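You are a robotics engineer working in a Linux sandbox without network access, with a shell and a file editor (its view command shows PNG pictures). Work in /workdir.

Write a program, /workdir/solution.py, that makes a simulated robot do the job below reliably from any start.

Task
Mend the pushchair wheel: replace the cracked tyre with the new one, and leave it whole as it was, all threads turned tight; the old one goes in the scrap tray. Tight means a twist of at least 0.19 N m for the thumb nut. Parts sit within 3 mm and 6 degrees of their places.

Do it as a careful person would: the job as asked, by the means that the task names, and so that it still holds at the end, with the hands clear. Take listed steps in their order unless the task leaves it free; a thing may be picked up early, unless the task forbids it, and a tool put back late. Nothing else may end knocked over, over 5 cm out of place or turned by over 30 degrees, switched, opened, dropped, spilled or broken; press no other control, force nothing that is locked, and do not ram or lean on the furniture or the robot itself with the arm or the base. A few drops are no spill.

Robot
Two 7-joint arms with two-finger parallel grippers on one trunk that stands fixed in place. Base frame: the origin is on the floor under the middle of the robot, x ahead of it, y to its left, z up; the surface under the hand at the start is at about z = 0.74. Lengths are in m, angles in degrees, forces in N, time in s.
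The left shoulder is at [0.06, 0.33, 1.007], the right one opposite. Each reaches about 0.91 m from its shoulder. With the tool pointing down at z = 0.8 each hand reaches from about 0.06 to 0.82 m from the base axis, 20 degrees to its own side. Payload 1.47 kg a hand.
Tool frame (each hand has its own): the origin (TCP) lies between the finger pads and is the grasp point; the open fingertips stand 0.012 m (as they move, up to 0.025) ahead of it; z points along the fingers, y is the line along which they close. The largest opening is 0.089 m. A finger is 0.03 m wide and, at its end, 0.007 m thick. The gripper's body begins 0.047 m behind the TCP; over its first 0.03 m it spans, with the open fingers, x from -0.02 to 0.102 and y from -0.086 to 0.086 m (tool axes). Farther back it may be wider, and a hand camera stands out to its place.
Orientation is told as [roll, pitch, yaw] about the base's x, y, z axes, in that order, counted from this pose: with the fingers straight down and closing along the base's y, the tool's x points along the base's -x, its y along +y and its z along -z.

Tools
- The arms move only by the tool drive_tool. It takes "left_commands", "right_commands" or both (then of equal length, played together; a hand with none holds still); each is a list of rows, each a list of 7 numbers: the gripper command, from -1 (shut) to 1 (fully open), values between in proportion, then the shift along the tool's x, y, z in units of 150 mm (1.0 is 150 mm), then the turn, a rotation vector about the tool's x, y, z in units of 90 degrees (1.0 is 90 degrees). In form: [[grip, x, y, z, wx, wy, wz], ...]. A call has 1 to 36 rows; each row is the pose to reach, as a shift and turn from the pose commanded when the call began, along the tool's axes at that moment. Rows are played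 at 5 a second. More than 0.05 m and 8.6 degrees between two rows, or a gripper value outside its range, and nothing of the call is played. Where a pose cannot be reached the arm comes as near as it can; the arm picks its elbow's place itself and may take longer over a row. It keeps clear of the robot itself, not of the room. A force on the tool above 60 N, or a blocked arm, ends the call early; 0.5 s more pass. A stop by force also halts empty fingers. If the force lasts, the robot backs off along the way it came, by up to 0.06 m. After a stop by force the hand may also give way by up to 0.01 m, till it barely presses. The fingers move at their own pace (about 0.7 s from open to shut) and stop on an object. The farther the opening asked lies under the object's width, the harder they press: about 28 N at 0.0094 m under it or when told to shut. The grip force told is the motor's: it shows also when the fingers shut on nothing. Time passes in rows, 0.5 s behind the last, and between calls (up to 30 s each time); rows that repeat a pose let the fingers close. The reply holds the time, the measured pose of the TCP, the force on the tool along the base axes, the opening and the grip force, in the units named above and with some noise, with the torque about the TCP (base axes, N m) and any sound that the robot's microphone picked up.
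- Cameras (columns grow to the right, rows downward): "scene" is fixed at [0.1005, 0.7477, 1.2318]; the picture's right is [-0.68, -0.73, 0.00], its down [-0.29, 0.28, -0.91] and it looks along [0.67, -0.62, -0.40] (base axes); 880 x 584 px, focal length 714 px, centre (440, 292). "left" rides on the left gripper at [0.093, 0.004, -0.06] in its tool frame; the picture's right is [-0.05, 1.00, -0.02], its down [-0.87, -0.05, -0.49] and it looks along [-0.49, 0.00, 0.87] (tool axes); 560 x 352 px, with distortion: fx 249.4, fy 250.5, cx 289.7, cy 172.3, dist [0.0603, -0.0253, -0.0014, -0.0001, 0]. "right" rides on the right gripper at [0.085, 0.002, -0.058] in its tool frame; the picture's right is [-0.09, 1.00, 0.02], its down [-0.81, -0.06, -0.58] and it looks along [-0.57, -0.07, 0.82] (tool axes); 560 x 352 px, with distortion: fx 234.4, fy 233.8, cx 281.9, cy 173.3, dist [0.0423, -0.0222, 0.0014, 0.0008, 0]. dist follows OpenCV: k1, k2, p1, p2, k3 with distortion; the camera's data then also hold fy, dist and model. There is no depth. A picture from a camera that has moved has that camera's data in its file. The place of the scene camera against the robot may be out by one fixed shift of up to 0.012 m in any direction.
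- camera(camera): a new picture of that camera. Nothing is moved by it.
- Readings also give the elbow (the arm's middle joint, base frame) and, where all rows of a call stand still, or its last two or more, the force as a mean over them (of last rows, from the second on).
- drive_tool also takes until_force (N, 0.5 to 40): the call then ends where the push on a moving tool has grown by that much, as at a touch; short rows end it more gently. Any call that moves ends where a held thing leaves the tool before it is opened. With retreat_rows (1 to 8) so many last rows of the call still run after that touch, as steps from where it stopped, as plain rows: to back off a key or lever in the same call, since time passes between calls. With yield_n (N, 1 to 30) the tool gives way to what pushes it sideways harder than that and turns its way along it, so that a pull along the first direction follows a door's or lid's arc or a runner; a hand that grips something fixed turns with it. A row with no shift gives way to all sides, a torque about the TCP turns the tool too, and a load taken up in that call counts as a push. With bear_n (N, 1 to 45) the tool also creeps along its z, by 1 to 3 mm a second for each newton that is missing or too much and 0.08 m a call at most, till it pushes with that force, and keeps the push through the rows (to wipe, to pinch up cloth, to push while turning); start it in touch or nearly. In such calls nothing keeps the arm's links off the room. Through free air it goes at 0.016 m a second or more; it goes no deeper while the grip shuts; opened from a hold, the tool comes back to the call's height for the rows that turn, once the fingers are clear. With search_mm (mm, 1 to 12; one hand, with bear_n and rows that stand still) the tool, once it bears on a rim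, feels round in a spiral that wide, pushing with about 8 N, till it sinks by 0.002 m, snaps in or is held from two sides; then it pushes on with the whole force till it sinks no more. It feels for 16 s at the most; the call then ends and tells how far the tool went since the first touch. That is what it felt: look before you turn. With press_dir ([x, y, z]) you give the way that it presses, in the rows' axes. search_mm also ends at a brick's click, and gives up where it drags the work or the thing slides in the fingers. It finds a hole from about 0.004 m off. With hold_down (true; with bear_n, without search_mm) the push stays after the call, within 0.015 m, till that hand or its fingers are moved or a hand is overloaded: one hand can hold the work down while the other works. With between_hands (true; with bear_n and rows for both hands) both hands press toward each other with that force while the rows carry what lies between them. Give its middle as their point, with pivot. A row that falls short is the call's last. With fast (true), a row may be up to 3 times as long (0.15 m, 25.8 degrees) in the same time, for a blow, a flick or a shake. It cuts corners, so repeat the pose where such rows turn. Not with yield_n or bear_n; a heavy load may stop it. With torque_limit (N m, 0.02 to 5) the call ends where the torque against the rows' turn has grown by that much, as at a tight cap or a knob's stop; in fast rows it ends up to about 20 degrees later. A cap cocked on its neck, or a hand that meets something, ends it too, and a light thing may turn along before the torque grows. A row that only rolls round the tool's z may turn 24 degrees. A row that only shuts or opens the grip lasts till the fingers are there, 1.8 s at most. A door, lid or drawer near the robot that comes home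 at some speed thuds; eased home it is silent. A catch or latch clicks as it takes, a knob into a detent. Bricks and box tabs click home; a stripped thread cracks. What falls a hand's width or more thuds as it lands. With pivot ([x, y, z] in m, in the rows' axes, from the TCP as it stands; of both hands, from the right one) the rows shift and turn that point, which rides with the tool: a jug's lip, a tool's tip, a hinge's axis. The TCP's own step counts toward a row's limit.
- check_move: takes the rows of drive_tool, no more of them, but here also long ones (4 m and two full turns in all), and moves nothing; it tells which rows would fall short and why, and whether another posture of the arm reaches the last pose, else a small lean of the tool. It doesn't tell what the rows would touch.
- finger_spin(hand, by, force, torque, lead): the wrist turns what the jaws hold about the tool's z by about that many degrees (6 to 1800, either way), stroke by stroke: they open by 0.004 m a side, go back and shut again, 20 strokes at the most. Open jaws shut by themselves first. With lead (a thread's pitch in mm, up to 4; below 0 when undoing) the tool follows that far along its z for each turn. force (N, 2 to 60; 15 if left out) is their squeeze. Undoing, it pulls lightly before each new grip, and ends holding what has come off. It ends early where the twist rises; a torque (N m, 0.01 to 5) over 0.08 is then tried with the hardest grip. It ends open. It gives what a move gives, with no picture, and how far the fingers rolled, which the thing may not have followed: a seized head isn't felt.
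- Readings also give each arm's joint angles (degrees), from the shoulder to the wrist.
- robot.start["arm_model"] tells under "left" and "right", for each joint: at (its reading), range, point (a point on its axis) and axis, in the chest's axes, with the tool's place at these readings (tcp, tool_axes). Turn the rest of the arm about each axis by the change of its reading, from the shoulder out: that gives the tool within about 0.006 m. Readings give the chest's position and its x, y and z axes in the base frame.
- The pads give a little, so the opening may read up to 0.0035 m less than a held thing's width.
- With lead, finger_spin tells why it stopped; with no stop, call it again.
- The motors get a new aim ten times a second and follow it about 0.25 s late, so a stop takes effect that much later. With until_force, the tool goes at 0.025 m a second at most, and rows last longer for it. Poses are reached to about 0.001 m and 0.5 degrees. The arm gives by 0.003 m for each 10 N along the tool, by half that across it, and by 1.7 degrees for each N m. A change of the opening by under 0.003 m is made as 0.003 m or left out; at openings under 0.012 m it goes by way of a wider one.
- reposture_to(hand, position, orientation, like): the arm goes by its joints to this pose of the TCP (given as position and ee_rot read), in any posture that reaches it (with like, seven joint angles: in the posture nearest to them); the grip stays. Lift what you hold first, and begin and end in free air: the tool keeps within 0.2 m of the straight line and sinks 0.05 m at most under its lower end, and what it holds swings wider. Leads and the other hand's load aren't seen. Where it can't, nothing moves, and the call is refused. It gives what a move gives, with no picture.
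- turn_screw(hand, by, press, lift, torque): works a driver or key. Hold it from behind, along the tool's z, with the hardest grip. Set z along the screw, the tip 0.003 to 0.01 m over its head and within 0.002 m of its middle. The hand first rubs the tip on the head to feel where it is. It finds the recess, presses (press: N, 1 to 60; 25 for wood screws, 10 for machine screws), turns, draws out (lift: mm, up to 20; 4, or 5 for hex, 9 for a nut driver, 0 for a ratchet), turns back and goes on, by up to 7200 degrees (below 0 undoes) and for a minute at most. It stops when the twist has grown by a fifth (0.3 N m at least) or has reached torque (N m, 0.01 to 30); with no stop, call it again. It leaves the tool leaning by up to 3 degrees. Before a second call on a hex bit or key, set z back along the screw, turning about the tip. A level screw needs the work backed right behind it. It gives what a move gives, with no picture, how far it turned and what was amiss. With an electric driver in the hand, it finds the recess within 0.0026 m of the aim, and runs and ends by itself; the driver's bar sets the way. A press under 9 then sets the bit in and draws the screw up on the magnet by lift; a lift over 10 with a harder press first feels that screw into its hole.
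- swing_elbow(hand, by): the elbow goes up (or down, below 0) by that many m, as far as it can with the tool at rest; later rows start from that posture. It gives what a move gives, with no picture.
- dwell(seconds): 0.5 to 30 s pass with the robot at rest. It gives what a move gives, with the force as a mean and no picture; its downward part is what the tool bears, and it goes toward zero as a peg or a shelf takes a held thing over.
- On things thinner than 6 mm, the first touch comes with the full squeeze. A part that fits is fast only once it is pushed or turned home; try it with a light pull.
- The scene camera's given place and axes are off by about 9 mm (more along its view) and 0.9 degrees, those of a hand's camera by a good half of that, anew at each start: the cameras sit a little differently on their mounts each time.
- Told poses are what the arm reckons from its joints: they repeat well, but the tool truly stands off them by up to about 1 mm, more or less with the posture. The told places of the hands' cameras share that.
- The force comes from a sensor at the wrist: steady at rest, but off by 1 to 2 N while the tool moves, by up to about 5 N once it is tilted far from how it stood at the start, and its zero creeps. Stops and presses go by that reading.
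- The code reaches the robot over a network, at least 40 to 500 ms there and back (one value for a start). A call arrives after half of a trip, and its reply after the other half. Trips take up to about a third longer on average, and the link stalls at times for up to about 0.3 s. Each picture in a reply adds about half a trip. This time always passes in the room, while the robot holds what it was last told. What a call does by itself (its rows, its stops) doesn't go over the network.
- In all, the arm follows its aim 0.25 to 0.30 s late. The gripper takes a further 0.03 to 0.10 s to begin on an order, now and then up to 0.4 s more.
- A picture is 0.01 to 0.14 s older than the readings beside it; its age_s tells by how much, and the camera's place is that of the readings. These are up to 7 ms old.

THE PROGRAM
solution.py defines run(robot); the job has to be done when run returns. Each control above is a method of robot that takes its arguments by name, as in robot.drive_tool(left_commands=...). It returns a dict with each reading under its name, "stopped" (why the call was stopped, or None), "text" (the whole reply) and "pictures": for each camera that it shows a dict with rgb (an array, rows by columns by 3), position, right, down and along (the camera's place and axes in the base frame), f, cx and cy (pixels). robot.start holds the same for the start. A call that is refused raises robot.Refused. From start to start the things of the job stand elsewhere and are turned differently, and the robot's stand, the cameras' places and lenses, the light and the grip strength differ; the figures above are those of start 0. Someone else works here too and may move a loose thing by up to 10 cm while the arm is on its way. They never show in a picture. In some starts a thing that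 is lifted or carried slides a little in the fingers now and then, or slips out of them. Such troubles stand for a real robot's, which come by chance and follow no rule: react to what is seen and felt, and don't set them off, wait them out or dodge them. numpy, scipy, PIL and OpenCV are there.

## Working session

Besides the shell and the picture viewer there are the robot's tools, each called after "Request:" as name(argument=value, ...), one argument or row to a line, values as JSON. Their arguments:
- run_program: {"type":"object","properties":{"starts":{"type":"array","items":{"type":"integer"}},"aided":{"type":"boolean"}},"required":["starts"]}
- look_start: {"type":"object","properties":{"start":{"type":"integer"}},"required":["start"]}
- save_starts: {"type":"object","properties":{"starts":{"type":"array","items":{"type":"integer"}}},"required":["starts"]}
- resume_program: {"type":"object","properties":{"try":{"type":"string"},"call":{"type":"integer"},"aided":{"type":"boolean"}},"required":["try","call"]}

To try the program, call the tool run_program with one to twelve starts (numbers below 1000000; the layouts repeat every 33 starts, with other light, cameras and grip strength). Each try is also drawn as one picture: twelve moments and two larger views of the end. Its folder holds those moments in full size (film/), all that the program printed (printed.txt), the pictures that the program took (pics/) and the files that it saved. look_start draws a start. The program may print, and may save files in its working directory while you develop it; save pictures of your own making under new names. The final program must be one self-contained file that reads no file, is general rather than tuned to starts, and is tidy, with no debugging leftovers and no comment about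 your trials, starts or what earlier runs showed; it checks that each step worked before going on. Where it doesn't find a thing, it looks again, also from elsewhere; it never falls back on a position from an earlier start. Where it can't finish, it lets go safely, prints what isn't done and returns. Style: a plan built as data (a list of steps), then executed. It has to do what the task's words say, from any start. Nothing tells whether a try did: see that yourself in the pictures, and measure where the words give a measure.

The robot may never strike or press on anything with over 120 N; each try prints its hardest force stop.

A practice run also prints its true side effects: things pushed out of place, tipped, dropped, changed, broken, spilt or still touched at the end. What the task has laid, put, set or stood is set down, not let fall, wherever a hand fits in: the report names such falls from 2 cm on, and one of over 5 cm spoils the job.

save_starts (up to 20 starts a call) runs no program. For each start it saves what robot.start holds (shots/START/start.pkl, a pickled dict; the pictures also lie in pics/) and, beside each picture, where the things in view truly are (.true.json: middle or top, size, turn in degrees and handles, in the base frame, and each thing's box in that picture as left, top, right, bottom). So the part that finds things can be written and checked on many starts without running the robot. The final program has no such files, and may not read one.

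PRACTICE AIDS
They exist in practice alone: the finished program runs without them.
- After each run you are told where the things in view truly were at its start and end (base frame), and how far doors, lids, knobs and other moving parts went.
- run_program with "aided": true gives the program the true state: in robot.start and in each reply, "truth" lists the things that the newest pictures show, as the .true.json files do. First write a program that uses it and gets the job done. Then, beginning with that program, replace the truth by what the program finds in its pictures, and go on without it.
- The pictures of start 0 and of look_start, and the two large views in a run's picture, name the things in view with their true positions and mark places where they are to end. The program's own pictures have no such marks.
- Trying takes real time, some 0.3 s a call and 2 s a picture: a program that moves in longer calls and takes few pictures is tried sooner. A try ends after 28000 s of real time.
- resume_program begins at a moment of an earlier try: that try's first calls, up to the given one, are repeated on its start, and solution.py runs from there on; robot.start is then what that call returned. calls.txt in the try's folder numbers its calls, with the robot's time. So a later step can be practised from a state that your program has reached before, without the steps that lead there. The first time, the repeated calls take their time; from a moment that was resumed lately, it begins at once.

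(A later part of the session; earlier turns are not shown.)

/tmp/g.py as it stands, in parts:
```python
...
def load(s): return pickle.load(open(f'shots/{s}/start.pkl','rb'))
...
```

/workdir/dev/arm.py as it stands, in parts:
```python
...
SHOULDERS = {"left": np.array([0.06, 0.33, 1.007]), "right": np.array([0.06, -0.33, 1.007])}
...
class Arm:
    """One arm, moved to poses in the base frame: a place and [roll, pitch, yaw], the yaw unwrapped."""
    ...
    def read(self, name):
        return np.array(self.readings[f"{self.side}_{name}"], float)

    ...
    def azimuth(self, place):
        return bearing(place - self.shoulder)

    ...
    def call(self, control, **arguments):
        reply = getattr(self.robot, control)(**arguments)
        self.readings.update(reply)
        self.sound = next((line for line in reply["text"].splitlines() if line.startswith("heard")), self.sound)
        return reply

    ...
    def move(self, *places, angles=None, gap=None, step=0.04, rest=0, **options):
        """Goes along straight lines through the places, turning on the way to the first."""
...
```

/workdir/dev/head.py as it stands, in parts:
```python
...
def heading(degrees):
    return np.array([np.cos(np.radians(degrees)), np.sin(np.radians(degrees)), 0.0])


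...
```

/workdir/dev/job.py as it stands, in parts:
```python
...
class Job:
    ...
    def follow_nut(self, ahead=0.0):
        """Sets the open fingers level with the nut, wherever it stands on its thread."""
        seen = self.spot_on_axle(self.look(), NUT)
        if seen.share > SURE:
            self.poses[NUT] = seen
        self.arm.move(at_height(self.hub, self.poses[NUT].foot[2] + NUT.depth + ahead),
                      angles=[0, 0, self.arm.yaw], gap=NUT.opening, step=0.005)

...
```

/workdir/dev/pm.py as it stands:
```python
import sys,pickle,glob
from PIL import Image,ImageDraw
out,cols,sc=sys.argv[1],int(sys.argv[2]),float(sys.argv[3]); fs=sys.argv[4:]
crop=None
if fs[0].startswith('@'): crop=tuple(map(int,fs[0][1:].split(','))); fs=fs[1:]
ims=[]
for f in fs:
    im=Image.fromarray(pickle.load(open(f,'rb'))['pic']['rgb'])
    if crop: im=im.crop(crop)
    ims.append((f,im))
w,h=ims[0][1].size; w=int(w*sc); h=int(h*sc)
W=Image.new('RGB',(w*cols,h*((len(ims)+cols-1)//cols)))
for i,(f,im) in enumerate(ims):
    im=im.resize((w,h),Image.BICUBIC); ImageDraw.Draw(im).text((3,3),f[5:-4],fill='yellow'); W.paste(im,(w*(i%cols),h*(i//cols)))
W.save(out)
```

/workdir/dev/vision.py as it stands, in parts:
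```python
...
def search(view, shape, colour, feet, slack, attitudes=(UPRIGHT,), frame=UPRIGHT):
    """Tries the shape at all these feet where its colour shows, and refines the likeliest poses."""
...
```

Request:
run_program(
  starts=[4,3,25,21,7,13],
  aided=true,
)

```text
start 4: the program ran to its end; ended at 948 s after 287 calls; force stops 0; side effects: none; picture: runs/016_start4/film.png
truly, at the start (base frame, m): new tyre middle [0.702, 0.347, 0.752], turned 78.0 degrees; outer rim middle [0.64, 0.12, 0.813], turned -93.0 degrees; hub cap middle [0.64, 0.12, 0.85], turned -93.0 degrees; cracked tyre middle [0.64, 0.12, 0.796], turned -93.0 degrees; scrap top [0.75, -0.126, 0.741], turned -127.0 degrees
truly, at the end (base frame, m): new tyre middle [0.64, 0.12, 0.796], turned 54.0 degrees; outer rim middle [0.64, 0.12, 0.813], turned -94.0 degrees; hub cap middle [0.64, 0.12, 0.85], turned -92.0 degrees; cracked tyre middle [0.75, -0.126, 0.756], turned -168.0 degrees; scrap top [0.75, -0.126, 0.741], turned -127.0 degrees
The wheel is mended, and the cracked tyre lies in the scrap tray.

start 3: the program ran to its end; ended at 470 s after 140 calls; force stops 4, the hardest at 77 N; side effects: none; picture: runs/016_start3/film.png
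truly, at the start (base frame, m): inner rim middle [0.646, 0.207, 0.786], turned -78.0 degrees; new tyre middle [0.699, -0.06, 0.752], turned 0.0 degrees; outer rim middle [0.646, 0.207, 0.813], turned -78.0 degrees; hub cap middle [0.646, 0.207, 0.85], turned -78.0 degrees; cracked tyre middle [0.646, 0.207, 0.796], turned -78.0 degrees; scrap top [0.609, 0.429, 0.741], turned -92.0 degrees; scrap tray middle [0.609, 0.429, 0.751], turned -92.0 degrees
truly, at the end (base frame, m): inner rim middle [0.646, 0.207, 0.786], turned -87.0 degrees; new tyre middle [0.699, -0.06, 0.752], turned 0.0 degrees; outer rim middle [0.451, 0.034, 0.753], turned -104.0 degrees; axle spacer middle [0.561, 0.073, 0.742], turned 96.0 degrees; thumb nut middle [0.501, 0.273, 0.744], turned -155.0 degrees; hub cap middle [0.491, 0.163, 0.755], turned -38.0 degrees; cracked tyre middle [0.664, 0.195, 0.8], turned -95.0 degrees; scrap top [0.609, 0.429, 0.741], turned -92.0 degrees
Trying to put the cracked tyre in the scrap tray: the left arm did not arrive: stopped in row 7 (left hand): the held thing left the tool; the commanded pose is now the measured one
Trying to put the cracked tyre in the scrap tray: the left arm did not arrive: stopped in row 10 (left hand): the force on the tool passed its limit at 77 N (the readings are from after the stop); the commanded pose is now the measured one
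Trying to lift the hand clear: the left arm did not arrive: the place is out of reach
Trying to put the cracked tyre in the scrap tray: the left arm did not arrive: stopped in row 2 (left hand): the force on the tool passed its limit at 70 N (the readings are from after the stop); the commanded pose is now the measured one
Trying to lift the hand clear: the left arm did not arrive: the place is out of reach
Trying to put the cracked tyre in the scrap tray: the left arm did not arrive: stopped in row 2 (left hand): the force on the tool passed its limit at 72 N (the readings are from after the stop); the commanded pose is now the measured one
Trying to lift the hand clear: the left arm did not arrive: the place is out of reach
Trying to put the cracked tyre in the scrap tray: the left arm did not arrive: stopped in row 2 (left hand): the force on the tool passed its limit at 63 N (the readings are from after the stop); the commanded pose is now the measured one
Not done: put the cracked tyre in the scrap tray; fit the new tyre; fit the outer rim; fit the spacer; fit the thumb nut and turn it tight; fit the hub cap and press it home; take the hands clear

start 25: the program ran to its end; ended at 842 s after 294 calls; force stops 0; side effects: none; picture: runs/016_start25/film.png
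truly, at the start (base frame, m): inner rim middle [0.663, 0.064, 0.784], turned -98.0 degrees; new tyre middle [0.711, 0.214, 0.75], turned 176.0 degrees; outer rim middle [0.663, 0.064, 0.811], turned -98.0 degrees; hub cap middle [0.663, 0.064, 0.848], turned -98.0 degrees; cracked tyre middle [0.663, 0.064, 0.794], turned -98.0 degrees; scrap top [0.622, -0.213, 0.739], turned -120.0 degrees; scrap tray middle [0.622, -0.213, 0.749], turned -120.0 degrees
truly, at the end (base frame, m): inner rim middle [0.663, 0.064, 0.784], turned -99.0 degrees; new tyre middle [0.663, 0.064, 0.794], turned 163.0 degrees; outer rim middle [0.663, 0.064, 0.811], turned -97.0 degrees; hub cap middle [0.663, 0.064, 0.848], turned -98.0 degrees; cracked tyre middle [0.622, -0.213, 0.754], turned -155.0 degrees; scrap top [0.622, -0.212, 0.739], turned -120.0 degrees
Trying to fit the spacer: the spacer does not sit in its place
The wheel is mended, and the cracked tyre lies in the scrap tray.

start 21: the program ran to its end; ended at 423 s after 111 calls; force stops 0; side effects: none; picture: runs/016_start21/film.png
truly, at the start (base frame, m): new tyre middle [0.503, -0.362, 0.752], turned 87.0 degrees; outer rim middle [0.609, -0.168, 0.813], turned -90.0 degrees; hub cap middle [0.609, -0.168, 0.85], turned -90.0 degrees; cracked tyre middle [0.609, -0.168, 0.796], turned -90.0 degrees; scrap top [0.558, 0.098, 0.741], turned -90.0 degrees; scrap tray middle [0.558, 0.098, 0.751], turned -90.0 degrees
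truly, at the end (base frame, m): inner rim middle [0.609, -0.168, 0.786], turned -90.0 degrees; new tyre middle [0.503, -0.362, 0.752], turned 87.0 degrees; outer rim middle [0.643, -0.464, 0.753], turned -127.0 degrees; axle spacer middle [0.453, -0.194, 0.742], turned -87.0 degrees; thumb nut middle [0.628, -0.33, 0.744], turned 84.0 degrees; hub cap middle [0.462, -0.104, 0.755], turned -76.0 degrees; cracked tyre middle [0.609, -0.168, 0.796], turned -90.0 degrees; scrap top [0.558, 0.098, 0.741], turned -90.0 degrees
Trying to unscrew the thumb nut: the right arm did not arrive: stopped in row 9 (right hand): the held thing left the tool; the commanded pose is now the measured one
Trying to put the cracked tyre in the scrap tray: the right arm did not arrive: the place is out of reach
Trying to put the cracked tyre in the scrap tray: the right arm did not arrive: the place is out of reach
Trying to put the cracked tyre in the scrap tray: the right arm did not arrive: the place is out of reach
Trying to put the cracked tyre in the scrap tray: the right arm did not arrive: the place is out of reach
Trying to put the cracked tyre in the scrap tray: the right arm did not arrive: the place is out of reach
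Not done: put the cracked tyre in the scrap tray; fit the new tyre; fit the outer rim; fit the spacer; fit the thumb nut and turn it tight; fit the hub cap and press it home; take the hands clear

start 7: the program ran to its end; ended at 1180 s after 273 calls; force stops 0; side effects: none; picture: runs/016_start7/film.png
truly, at the start (base frame, m): new tyre middle [0.612, 0.177, 0.752], turned 160.0 degrees; outer rim middle [0.61, 0.028, 0.813], turned -92.0 degrees; hub cap middle [0.61, 0.028, 0.85], turned -92.0 degrees; cracked tyre middle [0.61, 0.028, 0.796], turned -92.0 degrees; scrap top [0.529, -0.159, 0.741], turned -80.0 degrees; scrap tray middle [0.529, -0.159, 0.751], turned -80.0 degrees
truly, at the end (base frame, m): new tyre middle [0.611, 0.028, 0.796], turned 147.0 degrees; outer rim middle [0.61, 0.028, 0.813], turned -92.0 degrees; hub cap middle [0.61, 0.028, 0.85], turned -92.0 degrees; cracked tyre middle [0.531, -0.161, 0.756], turned -119.0 degrees; scrap top [0.53, -0.159, 0.741], turned -80.0 degrees
Trying to unscrew the thumb nut: the thumb nut does not come off
The wheel is mended, and the cracked tyre lies in the scrap tray.

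start 13: the program ran to its end; ended at 888 s after 284 calls; force stops 0; side effects: none; picture: runs/016_start13/film.png
truly, at the start (base frame, m): new tyre middle [0.498, 0.35, 0.762], turned 165.0 degrees; outer rim middle [0.662, 0.171, 0.823], turned -83.0 degrees; hub cap middle [0.662, 0.171, 0.86], turned -83.0 degrees; cracked tyre middle [0.662, 0.171, 0.806], turned -83.0 degrees; scrap top [0.734, -0.083, 0.751], turned -100.0 degrees
truly, at the end (base frame, m): new tyre middle [0.662, 0.17, 0.806], turned 156.0 degrees; outer rim middle [0.662, 0.17, 0.823], turned -83.0 degrees; hub cap middle [0.662, 0.171, 0.86], turned -84.0 degrees; cracked tyre middle [0.737, -0.086, 0.766], turned -141.0 degrees; scrap top [0.735, -0.083, 0.751], turned -100.0 degrees
The wheel is mended, and the cracked tyre lies in the scrap tray.
```

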